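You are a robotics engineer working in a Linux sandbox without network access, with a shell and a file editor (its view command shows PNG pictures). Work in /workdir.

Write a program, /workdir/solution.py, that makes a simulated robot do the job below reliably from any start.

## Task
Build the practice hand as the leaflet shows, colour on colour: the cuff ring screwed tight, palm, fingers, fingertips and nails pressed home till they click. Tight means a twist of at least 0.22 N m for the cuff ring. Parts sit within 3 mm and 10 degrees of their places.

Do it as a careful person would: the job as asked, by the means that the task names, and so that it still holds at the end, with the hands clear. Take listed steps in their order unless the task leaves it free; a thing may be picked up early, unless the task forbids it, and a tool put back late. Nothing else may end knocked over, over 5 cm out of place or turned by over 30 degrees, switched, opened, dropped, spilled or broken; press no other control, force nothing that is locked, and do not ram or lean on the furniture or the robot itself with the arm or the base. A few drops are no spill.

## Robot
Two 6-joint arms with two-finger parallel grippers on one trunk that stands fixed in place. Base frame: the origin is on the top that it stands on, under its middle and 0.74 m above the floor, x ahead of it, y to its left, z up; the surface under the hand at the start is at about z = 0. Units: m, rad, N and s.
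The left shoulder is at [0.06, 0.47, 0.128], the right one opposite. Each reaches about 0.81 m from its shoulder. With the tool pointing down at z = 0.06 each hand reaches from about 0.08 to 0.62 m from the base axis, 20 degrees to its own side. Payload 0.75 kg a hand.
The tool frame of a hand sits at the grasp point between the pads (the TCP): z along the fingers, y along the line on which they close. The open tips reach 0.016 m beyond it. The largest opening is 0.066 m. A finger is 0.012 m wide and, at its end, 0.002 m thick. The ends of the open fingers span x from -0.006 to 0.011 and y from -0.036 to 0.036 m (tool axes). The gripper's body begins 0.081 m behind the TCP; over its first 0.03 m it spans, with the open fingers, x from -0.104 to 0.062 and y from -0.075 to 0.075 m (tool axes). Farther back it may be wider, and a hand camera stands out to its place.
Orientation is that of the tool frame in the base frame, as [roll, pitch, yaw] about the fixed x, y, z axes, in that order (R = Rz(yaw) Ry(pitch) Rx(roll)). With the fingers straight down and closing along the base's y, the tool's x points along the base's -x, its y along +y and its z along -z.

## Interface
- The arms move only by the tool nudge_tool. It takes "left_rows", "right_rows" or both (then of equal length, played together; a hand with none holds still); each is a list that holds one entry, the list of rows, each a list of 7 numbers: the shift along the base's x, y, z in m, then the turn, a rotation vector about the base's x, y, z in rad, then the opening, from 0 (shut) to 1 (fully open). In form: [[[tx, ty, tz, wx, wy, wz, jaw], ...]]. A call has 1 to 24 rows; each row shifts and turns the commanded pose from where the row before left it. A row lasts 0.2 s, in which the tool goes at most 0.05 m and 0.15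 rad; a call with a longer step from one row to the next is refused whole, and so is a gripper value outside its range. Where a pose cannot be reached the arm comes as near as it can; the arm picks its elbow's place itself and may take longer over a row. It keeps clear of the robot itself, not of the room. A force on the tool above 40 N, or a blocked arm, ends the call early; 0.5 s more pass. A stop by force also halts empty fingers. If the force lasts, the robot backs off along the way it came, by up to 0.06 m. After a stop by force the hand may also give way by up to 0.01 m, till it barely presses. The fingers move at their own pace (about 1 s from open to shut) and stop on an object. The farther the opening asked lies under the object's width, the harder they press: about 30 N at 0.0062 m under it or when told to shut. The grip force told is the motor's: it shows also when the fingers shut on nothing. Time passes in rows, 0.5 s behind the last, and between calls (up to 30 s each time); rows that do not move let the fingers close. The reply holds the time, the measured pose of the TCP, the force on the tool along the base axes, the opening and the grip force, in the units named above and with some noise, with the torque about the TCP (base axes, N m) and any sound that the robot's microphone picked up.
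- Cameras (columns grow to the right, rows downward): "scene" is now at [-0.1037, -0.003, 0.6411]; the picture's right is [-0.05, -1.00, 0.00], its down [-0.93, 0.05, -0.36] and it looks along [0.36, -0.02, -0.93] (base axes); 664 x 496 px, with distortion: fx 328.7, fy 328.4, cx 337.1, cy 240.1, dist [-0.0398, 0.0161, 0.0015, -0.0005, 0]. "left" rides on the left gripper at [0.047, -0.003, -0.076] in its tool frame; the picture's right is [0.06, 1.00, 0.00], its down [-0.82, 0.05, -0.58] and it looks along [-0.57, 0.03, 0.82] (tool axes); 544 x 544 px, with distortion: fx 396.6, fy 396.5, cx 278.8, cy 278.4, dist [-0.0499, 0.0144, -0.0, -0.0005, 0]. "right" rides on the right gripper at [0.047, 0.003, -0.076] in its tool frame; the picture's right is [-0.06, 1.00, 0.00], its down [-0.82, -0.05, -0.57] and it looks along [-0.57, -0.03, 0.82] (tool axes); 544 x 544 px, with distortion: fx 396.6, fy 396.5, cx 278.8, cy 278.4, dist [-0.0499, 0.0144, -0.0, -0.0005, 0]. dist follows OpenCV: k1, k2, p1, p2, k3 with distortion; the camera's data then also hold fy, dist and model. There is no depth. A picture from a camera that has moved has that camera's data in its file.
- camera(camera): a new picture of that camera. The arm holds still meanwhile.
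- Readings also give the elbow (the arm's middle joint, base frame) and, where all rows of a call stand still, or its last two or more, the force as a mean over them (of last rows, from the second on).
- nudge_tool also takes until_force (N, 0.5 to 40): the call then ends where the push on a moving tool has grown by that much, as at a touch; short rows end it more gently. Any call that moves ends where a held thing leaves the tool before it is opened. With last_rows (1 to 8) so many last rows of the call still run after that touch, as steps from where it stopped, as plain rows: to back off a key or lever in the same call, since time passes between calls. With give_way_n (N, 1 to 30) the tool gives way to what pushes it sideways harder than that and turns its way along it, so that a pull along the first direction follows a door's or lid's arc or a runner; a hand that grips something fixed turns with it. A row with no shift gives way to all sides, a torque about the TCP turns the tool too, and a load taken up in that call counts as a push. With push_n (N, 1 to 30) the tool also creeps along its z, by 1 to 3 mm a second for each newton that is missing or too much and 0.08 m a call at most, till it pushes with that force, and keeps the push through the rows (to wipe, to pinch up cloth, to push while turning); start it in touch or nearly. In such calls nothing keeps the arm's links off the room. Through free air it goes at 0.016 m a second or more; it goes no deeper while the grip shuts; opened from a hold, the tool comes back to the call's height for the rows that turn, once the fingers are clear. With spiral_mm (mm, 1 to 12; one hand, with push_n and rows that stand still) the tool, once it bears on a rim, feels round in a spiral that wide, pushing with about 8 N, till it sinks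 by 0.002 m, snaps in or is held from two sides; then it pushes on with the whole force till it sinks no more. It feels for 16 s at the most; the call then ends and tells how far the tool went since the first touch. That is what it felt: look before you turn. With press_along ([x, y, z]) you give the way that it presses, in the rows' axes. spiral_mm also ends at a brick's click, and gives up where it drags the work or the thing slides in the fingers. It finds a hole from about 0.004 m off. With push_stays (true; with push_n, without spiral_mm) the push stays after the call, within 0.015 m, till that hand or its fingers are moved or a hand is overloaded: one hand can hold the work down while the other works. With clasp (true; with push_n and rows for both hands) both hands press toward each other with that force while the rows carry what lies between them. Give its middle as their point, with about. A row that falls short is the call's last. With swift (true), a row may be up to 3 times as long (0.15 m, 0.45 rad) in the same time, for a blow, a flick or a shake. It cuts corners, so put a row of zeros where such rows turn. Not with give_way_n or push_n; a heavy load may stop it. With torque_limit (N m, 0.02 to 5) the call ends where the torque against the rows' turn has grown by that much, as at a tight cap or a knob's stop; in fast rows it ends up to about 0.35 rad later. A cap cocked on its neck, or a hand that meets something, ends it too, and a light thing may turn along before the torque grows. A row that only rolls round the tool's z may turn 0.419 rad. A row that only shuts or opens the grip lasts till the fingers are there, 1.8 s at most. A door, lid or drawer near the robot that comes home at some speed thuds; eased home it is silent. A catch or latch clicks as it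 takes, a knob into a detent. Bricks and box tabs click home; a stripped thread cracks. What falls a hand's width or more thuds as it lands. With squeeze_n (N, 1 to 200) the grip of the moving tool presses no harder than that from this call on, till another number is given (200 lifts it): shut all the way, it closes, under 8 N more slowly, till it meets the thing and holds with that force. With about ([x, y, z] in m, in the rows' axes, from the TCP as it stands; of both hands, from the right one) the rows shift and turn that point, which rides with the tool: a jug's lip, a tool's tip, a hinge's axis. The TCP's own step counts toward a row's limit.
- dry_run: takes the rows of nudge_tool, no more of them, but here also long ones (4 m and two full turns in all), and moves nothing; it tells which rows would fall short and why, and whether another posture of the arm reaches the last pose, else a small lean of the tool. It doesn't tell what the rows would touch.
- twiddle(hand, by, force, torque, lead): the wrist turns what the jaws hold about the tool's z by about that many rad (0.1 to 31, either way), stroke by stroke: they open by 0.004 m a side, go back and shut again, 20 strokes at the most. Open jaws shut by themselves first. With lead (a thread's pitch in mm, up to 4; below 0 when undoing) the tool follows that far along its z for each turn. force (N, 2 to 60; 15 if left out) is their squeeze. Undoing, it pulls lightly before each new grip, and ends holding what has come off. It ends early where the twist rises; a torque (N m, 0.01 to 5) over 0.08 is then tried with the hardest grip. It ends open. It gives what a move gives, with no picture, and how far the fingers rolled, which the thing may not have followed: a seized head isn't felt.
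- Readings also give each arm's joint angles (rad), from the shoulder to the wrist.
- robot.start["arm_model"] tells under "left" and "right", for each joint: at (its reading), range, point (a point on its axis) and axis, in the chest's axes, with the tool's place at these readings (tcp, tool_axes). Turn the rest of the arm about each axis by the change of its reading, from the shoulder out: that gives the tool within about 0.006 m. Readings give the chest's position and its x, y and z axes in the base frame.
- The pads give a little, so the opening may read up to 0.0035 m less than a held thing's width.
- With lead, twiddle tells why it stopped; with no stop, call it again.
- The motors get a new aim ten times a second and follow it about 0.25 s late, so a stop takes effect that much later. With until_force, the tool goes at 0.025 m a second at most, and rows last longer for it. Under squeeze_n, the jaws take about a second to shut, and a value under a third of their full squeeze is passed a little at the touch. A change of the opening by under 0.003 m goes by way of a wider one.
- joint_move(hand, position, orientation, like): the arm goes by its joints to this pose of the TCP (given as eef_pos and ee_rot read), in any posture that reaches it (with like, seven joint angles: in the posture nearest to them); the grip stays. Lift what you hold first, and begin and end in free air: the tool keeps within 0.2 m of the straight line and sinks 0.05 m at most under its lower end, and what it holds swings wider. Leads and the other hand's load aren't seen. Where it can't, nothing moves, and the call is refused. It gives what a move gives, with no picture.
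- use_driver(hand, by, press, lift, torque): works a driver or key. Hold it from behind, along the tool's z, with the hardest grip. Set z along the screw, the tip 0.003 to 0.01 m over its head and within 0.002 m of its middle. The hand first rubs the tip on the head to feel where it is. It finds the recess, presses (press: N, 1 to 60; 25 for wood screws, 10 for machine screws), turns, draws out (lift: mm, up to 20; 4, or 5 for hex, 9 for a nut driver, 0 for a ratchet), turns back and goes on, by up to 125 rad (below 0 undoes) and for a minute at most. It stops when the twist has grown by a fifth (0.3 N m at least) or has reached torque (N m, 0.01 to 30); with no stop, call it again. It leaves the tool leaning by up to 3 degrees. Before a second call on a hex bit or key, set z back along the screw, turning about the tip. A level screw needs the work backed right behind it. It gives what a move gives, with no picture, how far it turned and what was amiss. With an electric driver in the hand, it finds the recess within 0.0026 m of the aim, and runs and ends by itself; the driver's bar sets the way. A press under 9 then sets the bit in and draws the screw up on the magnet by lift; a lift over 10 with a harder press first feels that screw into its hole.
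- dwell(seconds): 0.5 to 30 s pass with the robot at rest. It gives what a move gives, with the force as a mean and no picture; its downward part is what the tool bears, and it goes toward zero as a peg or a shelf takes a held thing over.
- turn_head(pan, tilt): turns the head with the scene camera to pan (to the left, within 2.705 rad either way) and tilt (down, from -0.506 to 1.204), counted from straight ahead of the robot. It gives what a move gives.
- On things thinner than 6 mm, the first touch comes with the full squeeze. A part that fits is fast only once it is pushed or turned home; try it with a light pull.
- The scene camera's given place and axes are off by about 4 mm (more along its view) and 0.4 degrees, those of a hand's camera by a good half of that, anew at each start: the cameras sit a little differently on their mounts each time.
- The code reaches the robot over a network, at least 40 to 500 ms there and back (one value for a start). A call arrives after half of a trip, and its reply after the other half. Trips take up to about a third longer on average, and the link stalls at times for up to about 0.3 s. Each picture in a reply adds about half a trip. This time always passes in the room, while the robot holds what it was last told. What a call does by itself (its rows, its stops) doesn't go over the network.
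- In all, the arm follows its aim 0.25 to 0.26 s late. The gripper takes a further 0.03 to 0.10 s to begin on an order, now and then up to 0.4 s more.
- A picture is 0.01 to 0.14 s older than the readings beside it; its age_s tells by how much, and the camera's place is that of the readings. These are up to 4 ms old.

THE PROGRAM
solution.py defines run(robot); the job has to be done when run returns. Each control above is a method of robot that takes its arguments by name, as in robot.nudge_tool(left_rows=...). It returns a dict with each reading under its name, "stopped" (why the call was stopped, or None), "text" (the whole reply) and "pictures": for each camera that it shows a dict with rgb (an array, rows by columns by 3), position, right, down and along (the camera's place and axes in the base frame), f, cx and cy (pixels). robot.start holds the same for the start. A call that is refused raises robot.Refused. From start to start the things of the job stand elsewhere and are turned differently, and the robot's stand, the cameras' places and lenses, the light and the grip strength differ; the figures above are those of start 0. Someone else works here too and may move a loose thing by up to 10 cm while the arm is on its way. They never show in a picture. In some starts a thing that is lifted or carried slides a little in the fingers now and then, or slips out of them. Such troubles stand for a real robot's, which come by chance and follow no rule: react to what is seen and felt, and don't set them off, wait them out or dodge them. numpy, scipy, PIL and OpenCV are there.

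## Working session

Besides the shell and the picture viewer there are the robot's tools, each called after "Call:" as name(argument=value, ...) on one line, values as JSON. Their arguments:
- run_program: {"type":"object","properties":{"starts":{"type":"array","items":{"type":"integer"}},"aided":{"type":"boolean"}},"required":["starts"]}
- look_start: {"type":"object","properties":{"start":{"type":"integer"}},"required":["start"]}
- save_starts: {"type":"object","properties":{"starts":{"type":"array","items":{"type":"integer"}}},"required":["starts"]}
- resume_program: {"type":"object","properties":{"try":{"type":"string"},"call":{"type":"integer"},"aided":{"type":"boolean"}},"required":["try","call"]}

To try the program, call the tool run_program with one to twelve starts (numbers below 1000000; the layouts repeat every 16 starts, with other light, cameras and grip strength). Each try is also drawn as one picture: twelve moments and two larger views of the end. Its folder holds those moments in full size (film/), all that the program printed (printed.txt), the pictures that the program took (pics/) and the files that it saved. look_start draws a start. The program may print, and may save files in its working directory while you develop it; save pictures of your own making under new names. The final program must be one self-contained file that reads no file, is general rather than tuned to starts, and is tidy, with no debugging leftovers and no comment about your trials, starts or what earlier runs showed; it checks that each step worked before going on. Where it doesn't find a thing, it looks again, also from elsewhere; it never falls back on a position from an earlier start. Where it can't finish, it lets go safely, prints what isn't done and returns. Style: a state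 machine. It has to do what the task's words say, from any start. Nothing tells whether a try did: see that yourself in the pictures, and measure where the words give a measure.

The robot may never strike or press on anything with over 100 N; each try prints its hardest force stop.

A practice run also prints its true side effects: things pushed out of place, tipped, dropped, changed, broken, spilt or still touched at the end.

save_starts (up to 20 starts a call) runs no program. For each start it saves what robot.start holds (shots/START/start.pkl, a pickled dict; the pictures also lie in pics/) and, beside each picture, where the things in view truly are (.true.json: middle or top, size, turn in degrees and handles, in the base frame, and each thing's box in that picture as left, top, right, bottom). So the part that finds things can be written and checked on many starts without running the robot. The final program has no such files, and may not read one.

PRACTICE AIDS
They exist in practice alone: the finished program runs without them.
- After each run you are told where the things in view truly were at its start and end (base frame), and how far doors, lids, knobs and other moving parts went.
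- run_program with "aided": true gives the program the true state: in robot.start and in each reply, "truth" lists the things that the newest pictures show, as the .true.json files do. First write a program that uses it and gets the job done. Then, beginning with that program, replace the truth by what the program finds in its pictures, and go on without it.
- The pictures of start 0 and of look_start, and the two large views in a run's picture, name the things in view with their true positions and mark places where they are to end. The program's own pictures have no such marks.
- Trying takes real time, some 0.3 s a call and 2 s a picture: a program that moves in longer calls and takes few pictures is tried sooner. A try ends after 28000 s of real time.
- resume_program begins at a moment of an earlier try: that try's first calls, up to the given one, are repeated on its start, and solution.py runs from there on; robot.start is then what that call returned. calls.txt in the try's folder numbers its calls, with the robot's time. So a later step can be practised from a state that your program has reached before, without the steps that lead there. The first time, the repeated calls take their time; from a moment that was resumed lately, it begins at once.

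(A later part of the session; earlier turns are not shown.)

Call:
run_program(starts=[33,46,18,20,22,24,26,28,31,35], aided=true)

```text
start 33: the program ran to its end; ended at 2716 s after 1378 calls; force stops 0; side effects: none; picture: runs/043_start33/film.png
truly, at the start (base frame, m): practice hand base middle [0.25, 0.002, 0.019], turned -44.0 degrees; wrist piece middle [0.019, 0.181, 0.025], turned 35.0 degrees; cuff ring middle [0.078, -0.312, 0.008], turned -67.0 degrees; palm piece middle [0.351, -0.262, 0.055], turned -95.0 degrees; red-banded finger middle [0.37, 0.191, 0.019], turned -16.0 degrees; red-banded fingertip middle [0.165, 0.119, 0.018], turned -79.0 degrees; red nail tip middle [0.162, -0.278, 0.03], turned -93.0 degrees; yellow-banded finger middle [0.06, 0.295, 0.025], turned 18.0 degrees; yellow-banded fingertip middle [0.365, -0.074, 0.02], turned 157.0 degrees; yellow nail tip middle [0.157, -0.374, 0.03], turned -93.0 degrees; green-banded finger middle [0.089, 0.23, 0.027], turned 77.0 degrees; green-banded fingertip middle [0.33, 0.389, 0.022], turned 131.0 degrees; green nail tip middle [0.165, -0.23, 0.03], turned -93.0 degrees; blue-banded finger middle [0.362, 0.3, 0.026], turned 88.0 degrees; blue-banded fingertip middle [0.102, 0.03, 0.021], turned 52.0 degrees; blue nail tip middle [0.168, -0.182, 0.03], turned -93.0 degrees
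truly, at the end (base frame, m): practice hand base middle [0.252, 0.003, 0.019], turned 62.0 degrees; wrist piece middle [0.252, 0.003, 0.05], turned 62.0 degrees; cuff ring middle [0.252, 0.003, 0.026], turned 42.0 degrees; palm piece middle [0.243, -0.01, 0.117], turned 63.0 degrees; red-banded finger middle [0.22, -0.057, 0.131], turned 62.0 degrees; red-banded fingertip middle [0.219, -0.06, 0.159], turned 61.0 degrees; red nail tip middle [0.225, -0.063, 0.172], turned 63.0 degrees; yellow-banded finger middle [0.235, -0.029, 0.183], turned 62.0 degrees; yellow-banded fingertip middle [0.234, -0.031, 0.219], turned 62.0 degrees; yellow nail tip middle [0.239, -0.034, 0.234], turned 63.0 degrees; green-banded finger middle [0.247, -0.006, 0.189], turned 63.0 degrees; green-banded fingertip middle [0.246, -0.007, 0.229], turned 63.0 degrees; green nail tip middle [0.252, -0.009, 0.246], turned 63.0 degrees; blue-banded finger middle [0.258, 0.016, 0.184], turned 62.0 degrees; blue-banded fingertip middle [0.259, 0.017, 0.221], turned 62.0 degrees; blue nail tip middle [0.264, 0.015, 0.237], turned 63.0 degrees
 seated 18 owed 0 tight True {'the nail board': 1, 'the purple nail': 1, 'the green nail': 3, 'the blue nail': 9, 'clearing the hands': 28} 1378 calls 3423 s

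start 46: the program ran to its end; ended at 1922 s after 1296 calls; force stops 3, the hardest at 45 N; side effects: none; picture: runs/043_start46/film.png
truly, at the start (base frame, m): practice hand base middle [0.229, -0.015, 0.019], turned -87.0 degrees; wrist piece middle [0.017, 0.242, 0.025], turned 124.0 degrees; cuff ring middle [0.063, -0.283, 0.008], turned -13.0 degrees; palm piece middle [0.289, -0.287, 0.055], turned 49.0 degrees; red-banded finger middle [0.121, 0.047, 0.019], turned 84.0 degrees; red-banded fingertip middle [0.286, 0.156, 0.028], turned -65.0 degrees; red nail tip middle [0.156, -0.28, 0.03], turned -94.0 degrees; yellow-banded finger middle [0.179, 0.108, 0.025], turned 150.0 degrees; yellow-banded fingertip middle [0.165, 0.212, 0.008], turned 90.0 degrees; yellow nail tip middle [0.15, -0.375, 0.03], turned -94.0 degrees; green-banded finger middle [0.344, 0.092, 0.027], turned 177.0 degrees; green-banded fingertip middle [0.336, 0.432, 0.022], turned -109.0 degrees; green nail tip middle [0.16, -0.232, 0.03], turned -94.0 degrees; blue-banded finger middle [0.298, 0.078, 0.026], turned -153.0 degrees; blue-banded fingertip middle [0.058, 0.085, 0.021], turned 126.0 degrees; blue nail tip middle [0.164, -0.184, 0.03], turned -94.0 degrees
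truly, at the end (base frame, m): practice hand base middle [0.226, -0.017, 0.019], turned 46.0 degrees; wrist piece middle [0.225, -0.017, 0.05], turned 46.0 degrees; cuff ring middle [0.226, -0.017, 0.026], turned -127.0 degrees; palm piece middle [0.214, -0.028, 0.117], turned 46.0 degrees; red-banded finger middle [0.178, -0.066, 0.131], turned 47.0 degrees; red-banded fingertip middle [0.176, -0.069, 0.159], turned 45.0 degrees; red nail tip middle [0.131, -0.25, 0.003], turned 178.0 degrees; yellow-banded finger middle [0.2, -0.043, 0.183], turned 47.0 degrees; yellow-banded fingertip middle [0.199, -0.045, 0.219], turned 46.0 degrees; yellow nail tip middle [0.149, -0.373, 0.03], turned -93.0 degrees; green-banded finger middle [0.218, -0.025, 0.189], turned 46.0 degrees; green-banded fingertip middle [0.217, -0.025, 0.229], turned 45.0 degrees; green nail tip middle [0.222, -0.03, 0.246], turned 46.0 degrees; blue-banded finger middle [0.235, -0.007, 0.184], turned 46.0 degrees; blue-banded fingertip middle [0.236, -0.006, 0.221], turned 46.0 degrees; blue nail tip middle [0.241, -0.009, 0.237], turned 46.0 degrees
 seated 16 owed 0 tight True {'the yellow tip': 5.0, 'the nail board': 1, 'the purple nail': 3, 'the yellow nail': 14, 'the red nail': 5, 'clearing the hands': 28} 1296 calls 2975 s

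start 18: the program ran to its end; ended at 1177 s after 761 calls; force stops 0; side effects: none; picture: runs/043_start18/film.png
truly, at the start (base frame, m): practice hand base middle [0.128, 0.052, 0.019], turned 1.0 degrees; wrist piece middle [0.248, 0.138, 0.025], turned 176.0 degrees; cuff ring middle [0.342, 0.307, 0.008], turned -101.0 degrees; palm piece middle [0.01, 0.251, 0.055], turned 69.0 degrees; red-banded finger middle [0.231, -0.282, 0.019], turned 123.0 degrees; red-banded fingertip middle [0.262, -0.235, 0.018], turned 112.0 degrees; red nail tip middle [0.165, 0.259, 0.03], turned 87.0 degrees; yellow-banded finger middle [0.096, -0.228, 0.035], turned -65.0 degrees; yellow-banded fingertip middle [0.014, -0.135, 0.02], turned 50.0 degrees; yellow nail tip middle [0.169, 0.355, 0.03], turned 87.0 degrees; green-banded finger middle [0.029, 0.109, 0.027], turned 41.0 degrees; green-banded fingertip middle [0.169, -0.037, 0.022], turned -103.0 degrees; green nail tip middle [0.162, 0.211, 0.03], turned 87.0 degrees; blue-banded finger middle [0.266, 0.069, 0.026], turned 66.0 degrees; blue-banded fingertip middle [0.251, -0.114, 0.021], turned -71.0 degrees; blue nail tip middle [0.16, 0.164, 0.03], turned 87.0 degrees
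truly, at the end (base frame, m): practice hand base middle [0.126, 0.052, 0.019], turned 16.0 degrees; wrist piece middle [0.126, 0.052, 0.05], turned 16.0 degrees; cuff ring middle [0.126, 0.052, 0.026], turned -44.0 degrees; palm piece middle [0.111, 0.048, 0.117], turned 16.0 degrees; red-banded finger middle [0.06, 0.033, 0.131], turned 17.0 degrees; red-banded fingertip middle [0.058, 0.032, 0.159], turned 16.0 degrees; red nail tip middle [0.06, 0.025, 0.172], turned 17.0 degrees; yellow-banded finger middle [0.091, 0.042, 0.183], turned 16.0 degrees; yellow-banded fingertip middle [0.089, 0.041, 0.219], turned 16.0 degrees; yellow nail tip middle [0.09, 0.035, 0.234], turned 15.0 degrees; green-banded finger middle [0.116, 0.049, 0.189], turned 16.0 degrees; green-banded fingertip middle [0.115, 0.049, 0.229], turned 16.0 degrees; green nail tip middle [0.116, 0.043, 0.247], turned 13.0 degrees; blue-banded finger middle [0.14, 0.056, 0.184], turned 16.0 degrees; blue-banded fingertip middle [0.141, 0.056, 0.221], turned 17.0 degrees; blue nail tip middle [0.142, 0.051, 0.238], turned 15.0 degrees
 seated 18 owed 0 tight True {'clearing the hands': 28} 761 calls 2252 s

start 20: the program ran to its end; ended at 1233 s after 807 calls; force stops 0; side effects: none; picture: runs/043_start20/film.png
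truly, at the start (base frame, m): practice hand base middle [0.225, -0.026, 0.019], turned 4.0 degrees; wrist piece middle [0.056, 0.197, 0.025], turned 24.0 degrees; cuff ring middle [0.03, -0.125, 0.008], turned -166.0 degrees; palm piece middle [0.36, -0.161, 0.055], turned 85.0 degrees; red-banded finger middle [0.37, 0.229, 0.019], turned -7.0 degrees; red-banded fingertip middle [0.291, 0.223, 0.028], turned -101.0 degrees; red nail tip middle [0.216, -0.295, 0.03], turned -89.0 degrees; yellow-banded finger middle [0.162, 0.073, 0.025], turned -55.0 degrees; yellow-banded fingertip middle [0.083, 0.291, 0.02], turned -168.0 degrees; yellow nail tip middle [0.218, -0.391, 0.03], turned -89.0 degrees; green-banded finger middle [0.279, 0.09, 0.027], turned 35.0 degrees; green-banded fingertip middle [0.373, 0.073, 0.022], turned -144.0 degrees; green nail tip middle [0.216, -0.247, 0.03], turned -89.0 degrees; blue-banded finger middle [0.352, -0.071, 0.026], turned 156.0 degrees; blue-banded fingertip middle [0.323, 0.316, 0.008], turned -80.0 degrees; blue nail tip middle [0.215, -0.199, 0.03], turned -89.0 degrees
truly, at the end (base frame, m): practice hand base middle [0.222, -0.027, 0.019], turned -35.0 degrees; wrist piece middle [0.222, -0.027, 0.05], turned -35.0 degrees; cuff ring middle [0.222, -0.027, 0.026], turned -143.0 degrees; palm piece middle [0.21, -0.017, 0.117], turned -35.0 degrees; red-banded finger middle [0.166, 0.012, 0.131], turned -35.0 degrees; red-banded fingertip middle [0.164, 0.013, 0.159], turned -36.0 degrees; red nail tip middle [0.16, 0.008, 0.172], turned -33.0 degrees; yellow-banded finger middle [0.192, -0.006, 0.183], turned -36.0 degrees; yellow-banded fingertip middle [0.19, -0.005, 0.219], turned -34.0 degrees; yellow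 nail tip middle [0.187, -0.009, 0.234], turned -34.0 degrees; green-banded finger middle [0.213, -0.021, 0.189], turned -35.0 degrees; green-banded fingertip middle [0.213, -0.021, 0.229], turned -33.0 degrees; green nail tip middle [0.21, -0.026, 0.246], turned -34.0 degrees; blue-banded finger middle [0.234, -0.035, 0.184], turned -35.0 degrees; blue-banded fingertip middle [0.235, -0.036, 0.221], turned -35.0 degrees; blue nail tip middle [0.232, -0.041, 0.238], turned -34.0 degrees
 seated 18 owed 0 tight True {'the blue tip': 4.5, 'clearing the hands': 28} 807 calls 2176 s

start 22: the program ran to its end; ended at 1306 s after 761 calls; force stops 0; side effects: none; picture: runs/043_start22/film.png
truly, at the start (base frame, m): practice hand base middle [0.197, 0.04, 0.019], turned -90.0 degrees; wrist piece middle [0.014, 0.193, 0.025], turned -1.0 degrees; cuff ring middle [0.096, 0.151, 0.008], turned -80.0 degrees; palm piece middle [0.133, -0.238, 0.055], turned -86.0 degrees; red-banded finger middle [0.115, 0.228, 0.019], turned 162.0 degrees; red-banded fingertip middle [0.329, 0.003, 0.018], turned 134.0 degrees; red nail tip middle [0.248, -0.211, 0.03], turned -75.0 degrees; yellow-banded finger middle [0.319, 0.206, 0.035], turned 55.0 degrees; yellow-banded fingertip middle [0.306, 0.465, 0.02], turned -65.0 degrees; yellow nail tip middle [0.273, -0.304, 0.03], turned -75.0 degrees; green-banded finger middle [0.274, 0.158, 0.037], turned 179.0 degrees; green-banded fingertip middle [0.383, 0.465, 0.022], turned 41.0 degrees; green nail tip middle [0.236, -0.165, 0.03], turned -75.0 degrees; blue-banded finger middle [0.296, 0.252, 0.036], turned 39.0 degrees; blue-banded fingertip middle [0.317, 0.097, 0.021], turned -8.0 degrees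; blue nail tip middle [0.224, -0.118, 0.03], turned -75.0 degrees
truly, at the end (base frame, m): practice hand base middle [0.202, 0.038, 0.019], turned 41.0 degrees; wrist piece middle [0.202, 0.038, 0.05], turned 41.0 degrees; cuff ring middle [0.202, 0.038, 0.026], turned 139.0 degrees; palm piece middle [0.189, 0.029, 0.117], turned 42.0 degrees; red-banded finger middle [0.151, -0.007, 0.131], turned 42.0 degrees; red-banded fingertip middle [0.149, -0.009, 0.159], turned 42.0 degrees; red nail tip middle [0.154, -0.013, 0.173], turned 43.0 degrees; yellow-banded finger middle [0.175, 0.014, 0.183], turned 42.0 degrees; yellow-banded fingertip middle [0.173, 0.013, 0.219], turned 41.0 degrees; yellow nail tip middle [0.177, 0.008, 0.234], turned 44.0 degrees; green-banded finger middle [0.194, 0.031, 0.189], turned 42.0 degrees; green-banded fingertip middle [0.193, 0.031, 0.229], turned 41.0 degrees; green nail tip middle [0.197, 0.025, 0.246], turned 40.0 degrees; blue-banded finger middle [0.212, 0.048, 0.184], turned 41.0 degrees; blue-banded fingertip middle [0.213, 0.048, 0.221], turned 41.0 degrees; blue nail tip middle [0.217, 0.044, 0.238], turned 41.0 degrees
 seated 18 owed 0 tight True {'clearing the hands': 28} 761 calls 2217 s

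start 24: the program ran to its end; ended at 1329 s after 755 calls; force stops 0; side effects: none; picture: runs/043_start24/film.png
truly, at the start (base frame, m): practice hand base middle [0.211, 0.017, 0.019], turned 8.0 degrees; wrist piece middle [0.059, 0.199, 0.025], turned -80.0 degrees; cuff ring middle [0.075, -0.132, 0.008], turned -136.0 degrees; palm piece middle [0.331, -0.139, 0.055], turned -2.0 degrees; red-banded finger middle [0.119, 0.254, 0.019], turned -90.0 degrees; red-banded fingertip middle [0.189, 0.464, 0.018], turned 10.0 degrees; red nail tip middle [0.236, -0.224, 0.03], turned -57.0 degrees; yellow-banded finger middle [0.318, 0.435, 0.025], turned 70.0 degrees; yellow-banded fingertip middle [0.162, 0.347, 0.02], turned -74.0 degrees; yellow nail tip middle [0.289, -0.304, 0.03], turned -57.0 degrees; green-banded finger middle [0.353, 0.049, 0.027], turned 158.0 degrees; green-banded fingertip middle [0.263, 0.289, 0.032], turned -130.0 degrees; green nail tip middle [0.209, -0.184, 0.03], turned -57.0 degrees; blue-banded finger middle [0.257, 0.126, 0.026], turned 134.0 degrees; blue-banded fingertip middle [0.098, 0.026, 0.021], turned 69.0 degrees; blue nail tip middle [0.183, -0.144, 0.03], turned -57.0 degrees
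truly, at the end (base frame, m): practice hand base middle [0.211, 0.012, 0.019], turned 38.0 degrees; wrist piece middle [0.211, 0.012, 0.05], turned 39.0 degrees; cuff ring middle [0.211, 0.012, 0.026], turned -143.0 degrees; palm piece middle [0.198, 0.003, 0.117], turned 39.0 degrees; red-banded finger middle [0.158, -0.031, 0.131], turned 39.0 degrees; red-banded fingertip middle [0.156, -0.033, 0.159], turned 40.0 degrees; red nail tip middle [0.16, -0.038, 0.172], turned 42.0 degrees; yellow-banded finger middle [0.183, -0.011, 0.183], turned 39.0 degrees; yellow-banded fingertip middle [0.181, -0.012, 0.219], turned 38.0 degrees; yellow nail tip middle [0.184, -0.017, 0.234], turned 38.0 degrees; green-banded finger middle [0.202, 0.005, 0.189], turned 40.0 degrees; green-banded fingertip middle [0.202, 0.005, 0.229], turned 38.0 degrees; green nail tip middle [0.206, 0.0, 0.246], turned 39.0 degrees; blue-banded finger middle [0.222, 0.021, 0.184], turned 39.0 degrees; blue-banded fingertip middle [0.223, 0.022, 0.221], turned 39.0 degrees; blue nail tip middle [0.227, 0.017, 0.238], turned 39.0 degrees
 seated 18 owed 0 tight True {'clearing the hands': 28} 755 calls 2258 s

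start 26: the program ran to its end; ended at 2059 s after 1401 calls; force stops 0; side effects: none; picture: runs/043_start26/film.png
truly, at the start (base frame, m): practice hand base middle [0.298, 0.005, 0.019], turned 52.0 degrees; wrist piece middle [0.101, 0.191, 0.025], turned -48.0 degrees; cuff ring middle [0.027, -0.16, 0.008], turned 116.0 degrees; palm piece middle [0.367, -0.291, 0.013], turned -108.0 degrees; red-banded finger middle [0.339, 0.416, 0.019], turned 73.0 degrees; red-banded fingertip middle [0.419, 0.253, 0.018], turned 0.0 degrees; red nail tip middle [0.187, -0.256, 0.03], turned -90.0 degrees; yellow-banded finger middle [0.13, 0.056, 0.025], turned -77.0 degrees; yellow-banded fingertip middle [0.189, 0.379, 0.02], turned 87.0 degrees; yellow nail tip middle [0.188, -0.352, 0.03], turned -90.0 degrees; green-banded finger middle [0.112, 0.299, 0.027], turned -157.0 degrees; green-banded fingertip middle [0.335, 0.163, 0.022], turned 112.0 degrees; green nail tip middle [0.187, -0.208, 0.03], turned -90.0 degrees; blue-banded finger middle [0.111, -0.05, 0.026], turned 151.0 degrees; blue-banded fingertip middle [0.16, 0.01, 0.021], turned -170.0 degrees; blue nail tip middle [0.187, -0.16, 0.03], turned -90.0 degrees
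truly, at the end (base frame, m): practice hand base middle [0.298, 0.002, 0.019], turned 24.0 degrees; wrist piece middle [0.298, 0.002, 0.05], turned 24.0 degrees; cuff ring middle [0.298, 0.002, 0.026], turned 178.0 degrees; palm piece middle [0.283, -0.003, 0.117], turned 24.0 degrees; red-banded finger middle [0.236, -0.026, 0.131], turned 25.0 degrees; red-banded fingertip middle [0.233, -0.027, 0.159], turned 25.0 degrees; red nail tip middle [0.236, -0.032, 0.173], turned 25.0 degrees; yellow-banded finger middle [0.265, -0.013, 0.183], turned 23.0 degrees; yellow-banded fingertip middle [0.263, -0.014, 0.219], turned 22.0 degrees; yellow nail tip middle [0.265, -0.019, 0.234], turned 25.0 degrees; green-banded finger middle [0.288, -0.002, 0.189], turned 24.0 degrees; green-banded fingertip middle [0.287, -0.003, 0.229], turned 24.0 degrees; green nail tip middle [0.29, -0.008, 0.246], turned 23.0 degrees; blue-banded finger middle [0.311, 0.008, 0.184], turned 24.0 degrees; blue-banded fingertip middle [0.312, 0.008, 0.221], turned 24.0 degrees; blue nail tip middle [0.314, 0.003, 0.237], turned 21.0 degrees
stopped seated 17 owed 0 tight True {'the ring': 1.5, 'the palm': 1, 'the green finger': 2, 'the red finger': 2, 'the purple tip': 2, 'the purple nail': 10, 'the blue nail': 4, 'finding the purple nail': 3} 1401 calls 2924 s

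start 28: the program ran to its end; ended at 1305 s after 783 calls; force stops 0; side effects: none; picture: runs/043_start28/film.png
truly, at the start (base frame, m): practice hand base middle [0.092, -0.229, 0.019], turned 93.0 degrees; wrist piece middle [0.137, 0.161, 0.025], turned 122.0 degrees; cuff ring middle [0.388, -0.252, 0.008], turned 116.0 degrees; palm piece middle [0.362, -0.392, 0.014], turned 72.0 degrees; red-banded finger middle [0.359, 0.318, 0.019], turned 48.0 degrees; red-banded fingertip middle [0.053, 0.227, 0.018], turned -162.0 degrees; red nail tip middle [0.199, -0.276, 0.03], turned -91.0 degrees; yellow-banded finger middle [0.387, 0.374, 0.025], turned -21.0 degrees; yellow-banded fingertip middle [0.237, -0.009, 0.02], turned 88.0 degrees; yellow nail tip middle [0.197, -0.372, 0.03], turned -91.0 degrees; green-banded finger middle [0.121, -0.001, 0.027], turned 130.0 degrees; green-banded fingertip middle [0.067, 0.184, 0.022], turned 4.0 degrees; green nail tip middle [0.2, -0.228, 0.03], turned -91.0 degrees; blue-banded finger middle [0.178, -0.012, 0.026], turned 60.0 degrees; blue-banded fingertip middle [0.138, 0.343, 0.021], turned 100.0 degrees; blue nail tip middle [0.201, -0.18, 0.03], turned -91.0 degrees
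truly, at the end (base frame, m): practice hand base middle [0.088, -0.23, 0.019], turned -88.0 degrees; wrist piece middle [0.088, -0.23, 0.05], turned -88.0 degrees; cuff ring middle [0.088, -0.23, 0.026], turned 179.0 degrees; palm piece middle [0.088, -0.214, 0.117], turned -88.0 degrees; red-banded finger middle [0.085, -0.162, 0.131], turned -88.0 degrees; red-banded fingertip middle [0.085, -0.159, 0.159], turned -87.0 degrees; red nail tip middle [0.079, -0.159, 0.172], turned -86.0 degrees; yellow-banded finger middle [0.086, -0.193, 0.183], turned -86.0 degrees; yellow-banded fingertip middle [0.086, -0.191, 0.219], turned -86.0 degrees; yellow nail tip middle [0.08, -0.191, 0.235], turned -85.0 degrees; green-banded finger middle [0.087, -0.219, 0.189], turned -87.0 degrees; green-banded fingertip middle [0.087, -0.218, 0.229], turned -88.0 degrees; green nail tip middle [0.081, -0.219, 0.246], turned -88.0 degrees; blue-banded finger middle [0.089, -0.244, 0.184], turned -88.0 degrees; blue-banded fingertip middle [0.089, -0.245, 0.221], turned -87.0 degrees; blue nail tip middle [0.083, -0.246, 0.238], turned -87.0 degrees
 seated 18 owed 0 tight True {'the blue tip': 1, 'clearing the hands': 28} 783 calls 2173 s

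start 31: the program ran to its end; ended at 1450 s after 774 calls; force stops 0; side effects: none; picture: runs/043_start31/film.png
truly, at the start (base frame, m): practice hand base middle [0.203, -0.024, 0.019], turned 91.0 degrees; wrist piece middle [0.061, 0.153, 0.025], turned -155.0 degrees; cuff ring middle [0.128, -0.218, 0.008], turned 164.0 degrees; palm piece middle [0.341, -0.055, 0.055], turned 26.0 degrees; red-banded finger middle [0.143, 0.346, 0.019], turned -120.0 degrees; red-banded fingertip middle [0.328, 0.31, 0.018], turned -121.0 degrees; red nail tip middle [0.301, -0.267, 0.03], turned -82.0 degrees; yellow-banded finger middle [0.093, 0.056, 0.025], turned -6.0 degrees; yellow-banded fingertip middle [0.37, 0.386, 0.02], turned 54.0 degrees; yellow nail tip middle [0.314, -0.362, 0.03], turned -82.0 degrees; green-banded finger middle [0.132, 0.279, 0.027], turned -120.0 degrees; green-banded fingertip middle [0.206, 0.296, 0.032], turned -11.0 degrees; green nail tip middle [0.295, -0.219, 0.03], turned -82.0 degrees; blue-banded finger middle [0.363, 0.267, 0.026], turned -91.0 degrees; blue-banded fingertip middle [0.033, 0.225, 0.021], turned 28.0 degrees; blue nail tip middle [0.288, -0.172, 0.03], turned -82.0 degrees
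truly, at the end (base frame, m): practice hand base middle [0.204, -0.024, 0.019], turned -29.0 degrees; wrist piece middle [0.204, -0.025, 0.05], turned -29.0 degrees; cuff ring middle [0.204, -0.024, 0.026], turned -92.0 degrees; palm piece middle [0.191, -0.016, 0.117], turned -29.0 degrees; red-banded finger middle [0.144, 0.009, 0.131], turned -28.0 degrees; red-banded fingertip middle [0.142, 0.01, 0.159], turned -28.0 degrees; red nail tip middle [0.139, 0.004, 0.173], turned -27.0 degrees; yellow-banded finger middle [0.172, -0.007, 0.183], turned -29.0 degrees; yellow-banded fingertip middle [0.17, -0.006, 0.219], turned -28.0 degrees; yellow nail tip middle [0.167, -0.011, 0.234], turned -28.0 degrees; green-banded finger middle [0.194, -0.019, 0.189], turned -29.0 degrees; green-banded fingertip middle [0.194, -0.019, 0.229], turned -27.0 degrees; green nail tip middle [0.192, -0.024, 0.246], turned -27.0 degrees; blue-banded finger middle [0.216, -0.031, 0.184], turned -29.0 degrees; blue-banded fingertip middle [0.217, -0.032, 0.221], turned -28.0 degrees; blue nail tip middle [0.214, -0.037, 0.237], turned -28.0 degrees
 seated 18 owed 0 tight True {'the wrist': 1, 'the purple tip': 1, 'clearing the hands': 28} 774 calls 2390 s

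start 35: the program ran to its end; ended at 1221 s after 766 calls; force stops 0; side effects: none; picture: runs/043_start35/film.png
truly, at the start (base frame, m): practice hand base middle [0.272, 0.008, 0.019], turned -141.0 degrees; wrist piece middle [0.145, 0.127, 0.025], turned 6.0 degrees; cuff ring middle [0.156, -0.235, 0.008], turned 127.0 degrees; palm piece middle [0.228, -0.476, 0.055], turned 117.0 degrees; red-banded finger middle [0.469, 0.326, 0.019], turned -142.0 degrees; red-banded fingertip middle [0.354, 0.22, 0.018], turned 85.0 degrees; red nail tip middle [0.229, -0.23, 0.03], turned -90.0 degrees; yellow-banded finger middle [0.018, 0.294, 0.025], turned -117.0 degrees; yellow-banded fingertip middle [-0.004, 0.186, 0.02], turned 48.0 degrees; yellow nail tip middle [0.23, -0.326, 0.03], turned -90.0 degrees; green-banded finger middle [0.339, 0.259, 0.009], turned 83.0 degrees; green-banded fingertip middle [0.105, 0.256, 0.022], turned 88.0 degrees; green nail tip middle [0.23, -0.182, 0.03], turned -90.0 degrees; blue-banded finger middle [0.362, 0.408, 0.026], turned -139.0 degrees; blue-banded fingertip middle [0.283, 0.421, 0.021], turned -31.0 degrees; blue nail tip middle [0.23, -0.134, 0.03], turned -90.0 degrees
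truly, at the end (base frame, m): practice hand base middle [0.269, 0.006, 0.019], turned -86.0 degrees; wrist piece middle [0.268, 0.006, 0.05], turned -87.0 degrees; cuff ring middle [0.269, 0.006, 0.026], turned 167.0 degrees; palm piece middle [0.269, 0.022, 0.117], turned -87.0 degrees; red-banded finger middle [0.265, 0.074, 0.131], turned -87.0 degrees; red-banded fingertip middle [0.265, 0.077, 0.159], turned -87.0 degrees; red nail tip middle [0.258, 0.076, 0.173], turned -88.0 degrees; yellow-banded finger middle [0.267, 0.042, 0.183], turned -87.0 degrees; yellow-banded fingertip middle [0.266, 0.044, 0.219], turned -86.0 degrees; yellow nail tip middle [0.261, 0.043, 0.234], turned -85.0 degrees; green-banded finger middle [0.268, 0.017, 0.189], turned -87.0 degrees; green-banded fingertip middle [0.268, 0.017, 0.229], turned -86.0 degrees; green nail tip middle [0.262, 0.016, 0.246], turned -85.0 degrees; blue-banded finger middle [0.269, -0.008, 0.184], turned -88.0 degrees; blue-banded fingertip middle [0.269, -0.01, 0.221], turned -86.0 degrees; blue nail tip middle [0.264, -0.01, 0.239], turned -86.0 degrees
 seated 18 owed 0 tight True {'the green finger': 1, 'the red nail': 1, 'clearing the hands': 28} 766 calls 2149 s
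```

```bash
cd /workdir; cat lg.py; python3 lg.py 043_start46 -b | cut -c1-190 | awk '/SHIFT_BOARD/{p=1} p' | head -150
```

```text
"""lg.py RUN [from to] [-v]: a compact view of a log"""
import sys,re,glob
a=[x for x in sys.argv[1:] if x[0]!='-']; v='-v' in sys.argv; b='-b' in sys.argv
lo,hi=(int(a[1]),int(a[2])) if len(a)>2 else (0,99999); n=0
for l in open(glob.glob(f'/workdir/runs/{a[0]}/log.txt')[0]):
    m=re.match(r'(?:#|  look |  recognise |  RESPIN |  SLID |   \[|    (?:settle|lower|press|draw_out|roll|push|grip) )(\d+)',l)
    if m: n=int(m.group(1))
    if not lo<=n<=hi: continue
    l=re.sub(r' ?stops so far: \d+, the hardest at \d+ N','',l.rstrip())
    if re.match(r'   \[\d+ \w+\]$',l): continue
    if not v:
        if re.match(r'#\d+ (CHOOSE|GRASP|CARRY|PUT|LET_GO|SURVEY)|  recognise|    roll|    settle|    screw|    press|    push|    grip|.* is in place|   \[\d+ nudge_tool\] heard: snap$',l): continue
        if l.startswith('  look') and ('FAIL' not in l or b): continue
        if l.startswith('    run missing [] bad []'): continue
        if b and re.match(r'    (lower|draw_out|lift True|move_base)',l): continue
        if l.startswith('  look'): l=l.split(' d[')[0]
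    print(re.sub(r'-0\.0\b|(?<=\d)\.0\b',lambda m:'0' if m.group(0)[0]=='-' else '',l).replace(', ',',').replace('; the commanded pose is now the measured one','')[:170])
#664 SHIFT_BOARD the red tip
the nail board: the purple nail is not where it was
#682 RECOVER the nail board
    run missing [] bad [('red nail',[3,38.5,2.2],-5,1),('green nail',[7,37.8,2.3],-6,0),('blue nail',[10.7,37,2.3],-5,1),('yellow nail',[-5.1,39.8,2.2],-4,1)]
#695 APPROACH the purple nail r 1.5 L16 b0
the purple nail: the purple nail is stuck
#813 RECOVER the purple nail
    let_go no truth
#830 APPROACH the purple nail r 3.7 L16 b0
the purple nail: the purple nail is not where it was
#839 RECOVER the purple nail
#894 APPROACH the blue nail r 0.5 L16 b0
    let_go TRUE blue nail [0,1,0,0] tilt 1
#923 APPROACH the green nail r 0.4 L16 b0
    let_go TRUE green nail [-2,1,-1,0] tilt 1
#953 APPROACH the yellow nail r 4.2 L40 b0
   [960 nudge_tool] right hand out of reach,approached as far as the arm can: row 1 (row 1: the arm would meet the robot's body; short by 0.005 m and 0 rad)
the yellow nail: the right arm would meet the robot
#961 RECOVER the yellow nail
#966 APPROACH the yellow nail r 7.4 L40 b0
   [972 nudge_tool] right hand out of reach,approached as far as the arm can: row 1 (row 1: the arm would meet the robot's body; short by 0.008 m and 0 rad)
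the yellow nail: the right arm would meet the robot
#973 RECOVER the yellow nail
#978 APPROACH the yellow nail r 10.8 L-32 b180
   [984 nudge_tool] right hand out of reach,approached as far as the arm can: row 1 (row 1: the arm would meet the robot's body; short by 0.004 m and 0 rad)
the yellow nail: the right arm would meet the robot
#985 RECOVER the yellow nail
#990 APPROACH the yellow nail r 8.6 L32 b0
   [996 nudge_tool] right hand out of reach,approached as far as the arm can: row 1 (row 1: the arm would meet the robot's body; short by 0.01 m and 0 rad)
the yellow nail: the right arm would meet the robot
#997 RECOVER the yellow nail
#1002 APPROACH the yellow nail r 12.6 L-32 b180
   [1008 nudge_tool] right hand out of reach,approached as far as the arm can: row 1 (row 1: the arm would meet the robot's body; short by 0.006 m and 0 rad)
the yellow nail: the right arm would meet the robot
#1009 RECOVER the yellow nail
#1014 APPROACH the yellow nail r 15.4 L40 b0
   [1020 nudge_tool] right hand out of reach,approached as far as the arm can: row 1 (row 1: the arm would meet the robot's body; short by 0.006 m and 0 rad)
the yellow nail: the right arm would meet the robot
#1021 RECOVER the yellow nail
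#1026 APPROACH the yellow nail r 18.4 L-24 b180
   [1030 nudge_tool] right hand out of reach,approached as far as the arm can: row 2 (row 2: the arm would meet the robot's body; short by 0.003 m and 0 rad)
the yellow nail: the right arm would meet the robot
#1031 RECOVER the yellow nail
#1036 APPROACH the yellow nail r 19.1 L40 b0
   [1042 nudge_tool] right hand out of reach,approached as far as the arm can: row 1 (row 1: the arm would meet the robot's body; short by 0.008 m and 0 rad)
the yellow nail: the right arm would meet the robot
#1043 RECOVER the yellow nail
#1048 APPROACH the purple nail r 25.3 L78 b270 ->(0.01,-0.00)
    touch_ground [0,-1,5.5,-0.1,0.1,0.5] low 3.4
#1065 HAND_OVER the purple nail
    let_go no truth
#1103 APPROACH the yellow nail r 24.3 L-24 b180
   [1108 nudge_tool] right hand out of reach,approached as far as the arm can: row 2 (row 2: the arm would meet the robot's body; short by 0.004 m and 0 rad)
the yellow nail: the right arm would meet the robot
#1109 RECOVER the yellow nail
#1114 APPROACH the yellow nail r 28.3 L-24 b180
   [1120 nudge_tool] right hand out of reach,approached as far as the arm can: row 1 (row 1: the arm would meet the robot's body; short by 0.013 m and 0 rad)
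the yellow nail: the right arm would meet the robot
#1121 RECOVER the yellow nail
#1126 APPROACH the yellow nail r 25.5 L40 b0
   [1132 nudge_tool] right hand out of reach,approached as far as the arm can: row 1 (row 1: the arm would meet the robot's body; short by 0.007 m and 0 rad)
the yellow nail: the right arm would meet the robot
#1133 RECOVER the yellow nail
#1138 APPROACH the yellow nail r 29.3 L-32 b180
   [1144 nudge_tool] right hand out of reach,approached as far as the arm can: row 1 (row 1: the arm would meet the robot's body; short by 0.013 m and 0 rad)
the yellow nail: the right arm would meet the robot
#1145 RECOVER the yellow nail
#1150 APPROACH the red nail r 43.1 L94 b301 ->(0.11,-0.21)
#1153 RAKE the red nail
    touch_ground [-1.3,-1.2,5.5,0,0.1,0] low 14
   [1165 nudge_tool] stopped in row 6 (right hand): the force on the tool passed its limit at 45 N (the readings are from after the stop); RESET
the red nail: the right arm was stopped: stopped in row 6 (right hand): the force on the tool passed its limit at 45 N (the readings are from after the stop)
#1165 RECOVER the red nail
#1193 APPROACH the red nail r 30.2 L90 b270 ->(0.05,0.12)
   [1202 nudge_tool] stopped in row 1 (right hand): the force on the tool passed its limit at 41 N (the readings are from after the stop); RESET
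the red nail: the right arm was stopped: stopped in row 1 (right hand): the force on the tool passed its limit at 41 N (the readings are from after the stop)
#1202 RECOVER the red nail
#1207 APPROACH the red nail r 34.6 L90 b270 ->(0.10,0.08)
   [1217 nudge_tool] stopped in row 1 (right hand): the force on the tool passed its limit at 41 N (the readings are from after the stop); RESET
the red nail: the right arm was stopped: stopped in row 1 (right hand): the force on the tool passed its limit at 41 N (the readings are from after the stop)
#1217 RECOVER the red nail
    run missing [] bad [('yellow nail',[4.4,-5.2,2.4],0,1)]
#1222 APPROACH the red nail r 34.4 L-78 b90 ->(0.10,0.08)
    touch_ground [-1.2,-0.4,-4.9,-0.4,0.3,0.2] low 17.2
the red nail: the red nail is not where it was
#1236 RECOVER the red nail
    run missing [] bad [('red nail',[-3,-0.7,9.8],0,-1)]
#1246 APPROACH the red nail r 26.5 L-90 b90 ->(0.08,-0.12)
    touch_ground [-0.3,0.1,2.8,0,0.2,0.5] low 9
the red nail: the red nail is not where it was
#1259 RECOVER the red nail
    run missing [] bad [('red nail',[0.2,2.3,7.7],0,2)]
#1266 APPROACH the yellow nail r 28 L40 b0
   [1274 nudge_tool] right hand out of reach,approached as far as the arm can: row 1 (row 1: the arm would meet the robot's body; short by 0.003 m and 0 rad)
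the yellow nail: the right arm would meet the robot
#1275 RECOVER the yellow nail
    run missing [] bad [('red nail',[0.2,2.4,7.7],0,2)]
#1280 APPROACH the yellow nail r 24.7 L-32 b180
   [1288 nudge_tool] right hand out of reach,approached as far as the arm can: row 1 (row 1: the arm would meet the robot's body; short by 0.004 m and 0 rad)
the yellow nail: the right arm would meet the robot
#1289 RECOVER the yellow nail
#1292 FINISH the yellow nail
Not done: red nail,yellow nail
```

```bash
cd /workdir; python3 lg.py 043_start46 664 700 -v | cut -c1-200; echo; python3 lg.py 043_start33 -b | cut -c1-190 | awk '/SHIFT_BOARD/{p=1} p' | head -60; cat ov.py
```

```text
  look 664 l ok |red tip m0.82 n220 d[0.5,-0.3,0.2,-0.2,-0.1,-0.8]
    let_go TRUE red tip [-1,1,1,-1] tilt 0
#664 CHOOSE the red tip
#664 SHIFT_BOARD the red tip
  look 669 r ok |purple nail m0.60 n103 d[0.5,0.2,0.1,0,-0.4,-0.1]
  look 669 r ok |purple nail m0.61 n101 d[0,0,0.1,0,-0.2,0]
  look 671 r ok |purple nail m0.60 n135 d[-0.3,0.8,-0.1,0,-0.1,0.3]
    settle 676 [0.2,0.8,0.3]
    grip 677 w2.1 f23
  look 682 r FAIL |purple nail m0.25 n146 d[0,0,0,0,0,0]
  look 682 r FAIL |nail board m0.07 n102 d[0,0,0,0,0,0]
  look 682 r FAIL |purple nail m0.27 n155 d[0,0,0,0,0,0]
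  look 682 r FAIL |nail board m0.11 n102 d[0,0,0,0,0,0]
the nail board: the purple nail is not where it was
#682 RECOVER the nail board
#685 SURVEY the nail board
  look 690 r FAIL |purple nail m0.09 n81 d[0,0,0,0,0,0]
  look 692 r FAIL |purple nail m0.13 n120 d[0,0,0,0,0,0]
  look 695 r ok |purple nail m0.23 n134 d[-1.3,36.2,0,0,0,-3.2]
    run missing [] bad [('red nail',[3,38.5,2.2],-5,1),('green nail',[7,37.8,2.3],-6,0),('blue nail',[10.7,37,2.3],-5,1),('yellow nail',[-5.1,39.8,2.2],-4,1)]
#695 CHOOSE the nail board
#695 APPROACH the purple nail r 1.5 L16 b0
  look 698 r FAIL |purple nail m0.16 n101 d[0,0,0,0,0,0]
  look 698 r ok |nail board m0.51 n125 d[3.7,12.4,1,0.2,-0.1,4.5]
  look 698 r FAIL |purple nail m0.03 n130 d[0,0,0,0,0,0]
#698 GRASP the purple nail
  look 700 r FAIL |purple nail m0.15 n103 d[0,0,0,0,0,0]
  look 700 r ok |nail board m0.58 n118 d[0,2,0.5,0.1,0,0.8]

#584 SHIFT_BOARD the red tip
the nail board: the blue nail is not where it was
#600 RECOVER the nail board
    run missing [] bad [('red nail',[-4.4,32.3,2.1],5,0),('green nail',[-8.8,32.4,2.3],5,1),('blue nail',[-7.3,11.2,19.2],0,-89),('yellow nail',[4.2,32.4,2.2],4,1)]
#612 APPROACH the purple nail r 2.9 L24 b0
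the purple nail: the purple nail is not where it was
#621 RECOVER the purple nail
    run missing ['purple nail'] bad [('base',[-1.8,-2,-6.6],1,0),('wrist',[-2.2,-2,-6.5],1,0),('red nail',[-5.7,33.1,2.1],5,0),('green nail',[-9.8,33.2,2.3],5,1),('blue n
the green nail: no hand can bring it to its place
#872 RECOVER the green nail
    run missing [] bad [('base',[-1.8,-1.9,-6.6],1,0),('wrist',[-2.2,-1.9,-6.4],1,0)]
#907 APPROACH the purple nail r 6 L24 b0
    let_go no truth
#940 APPROACH the green nail r 1.3 L16 b0
    let_go TRUE green nail [-1,0,-1,1] tilt 1
#969 APPROACH the yellow nail r 3.9 L32 b0
    let_go TRUE yellow nail [-1,0,-1,2] tilt 1
#999 APPROACH the red nail r 0.7 L16 b0
    let_go TRUE red nail [0,0,-1,2] tilt 1
#1029 APPROACH the blue nail r 13.6 L90 b270 ->(0.01,-0.00)
    touch_ground [0.7,0,10.4,-0.1,0,0.1] low 0.7
the blue nail: the blue nail is not where it was
#1043 RECOVER the blue nail
    run missing [] bad [('base',[-1.9,-1.7,-6.6],1,0),('wrist',[-2.2,-1.7,-6.5],1,0),('blue nail',[4.7,-0.5,10.4],0,0)]
#1051 APPROACH the blue nail r 8.9 L-90 b90 ->(0.01,-0.00)
the blue nail: the blue nail is not where it was
#1056 RECOVER the blue nail
    run missing [] bad [('base',[-2.2,-1.8,-6.6],1,0),('wrist',[-2.4,-1.7,-6.5],1,0),('blue nail',[2,-3.9,8.2],0,4)]
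#1068 APPROACH the blue nail r 11.6 L90 b270 ->(0.01,-0.00)
    touch_ground [-0.2,-0.3,6.2,-0.3,0.3,0.4] low 1.3
the blue nail: the blue nail is not where it was
#1080 RECOVER the blue nail
    run missing [] bad [('base',[-2.2,-1.7,-6.6],1,0),('wrist',[-2.5,-1.7,-6.5],1,0),('blue nail',[-4.6,0.8,5.8],0,4)]
#1087 APPROACH the blue nail r 11.8 L-90 b90 ->(0.01,-0.00)
    touch_ground [-0.5,-0.7,4.2,-0.3,0.3,0.5] low 1.2
the blue nail: the blue nail is not where it was
#1101 RECOVER the blue nail
    run missing [] bad [('base',[-2.2,-1.7,-6.7],1,0),('wrist',[-2.5,-1.6,-6.5],1,0)]
#1109 APPROACH the blue nail r 19.2 L90 b270 ->(0.01,-0.00)
    touch_ground [0.4,-0.6,2.2,-0.3,0.2,0.3] low 2.4
the blue nail: the blue nail is not where it was
#1121 RECOVER the blue nail
    run missing [] bad [('base',[-2.2,-1.7,-6.7],1,0),('wrist',[-2.5,-1.6,-6.5],1,0)]
#1128 APPROACH the blue nail r 21.7 L92 b289 ->(0.12,-0.20)
#1131 RAKE the blue nail
    touch_ground [-0.1,-0.8,5.7,-0.2,0.2,-0.1] low 3.7
    run missing [] bad [('base',[-2.3,-1.7,-6.6],1,0),('wrist',[-2.6,-1.7,-6.5],1,0)]
#1177 APPROACH the blue nail r 23 L96 b283 ->(0.12,-0.15)
#1180 RAKE the blue nail
    touch_ground [-0.5,-0.3,1.9,-0.1,0.2,0.2] low 3.8
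    run missing [] bad [('base',[-2.4,-1.8,-6.7],1,0),('wrist',[-2.7,-1.7,-6.5],1,0)]
#1227 APPROACH the blue nail r 20.4 L-91 b101 ->(0.12,-0.19)
#1230 RAKE the blue nail
    touch_ground [-0.3,-1.3,0.7,-0.2,0,-0.1] low 4.2
    run missing [] bad [('base',[-2.4,-1.7,-6.7],1,0),('wrist',[-2.7,-1.6,-6.6],0,0)]
#1273 APPROACH the blue nail r 19 L-87 b102 ->(0.12,-0.15)
#1276 RAKE the blue nail
    touch_ground [-0.4,-1,1.9,-0.3,0.1,-0.1] low 2.9
    run missing [] bad [('base',[-2.4,-1.6,-6.7],1,0),('wrist',[-2.7,-1.5,-6.6],1,0)]
#1320 APPROACH the blue nail r 14.3 L-90 b90 ->(0.01,-0.00)
"""ov.py RUN:n,n,n ... [-c cols] [-s size]: overlays of several runs in one sheet; a leading r shows the raw picture"""
from dev import *
from ts import pic
a=sys.argv[1:]; opt=lambda k,d:int(a[a.index(k)+1]) if k in a else d
size=opt('-s',380); ims=[]
for x in a:
    if ':' not in x: continue
    run,ns=x.split(':')
    for n in ns.split(','):
        if n[0]=='r': ims.append(np.array(Image.fromarray(pic('runs/'+run,int(n[1:]),'')['rgb'][::-1,::-1,:3].copy()).resize((size,size),Image.LANCZOS)))
        else:
            F=[f for f in sorted(glob.glob(f'runs/{run}/o_*.jpg')) if int(f[-8:-4])>=int(n)]
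            ims.append(np.array(Image.open(F[0]).resize((size,size),Image.LANCZOS)))
grid(ims,cols=opt('-c',5))
```

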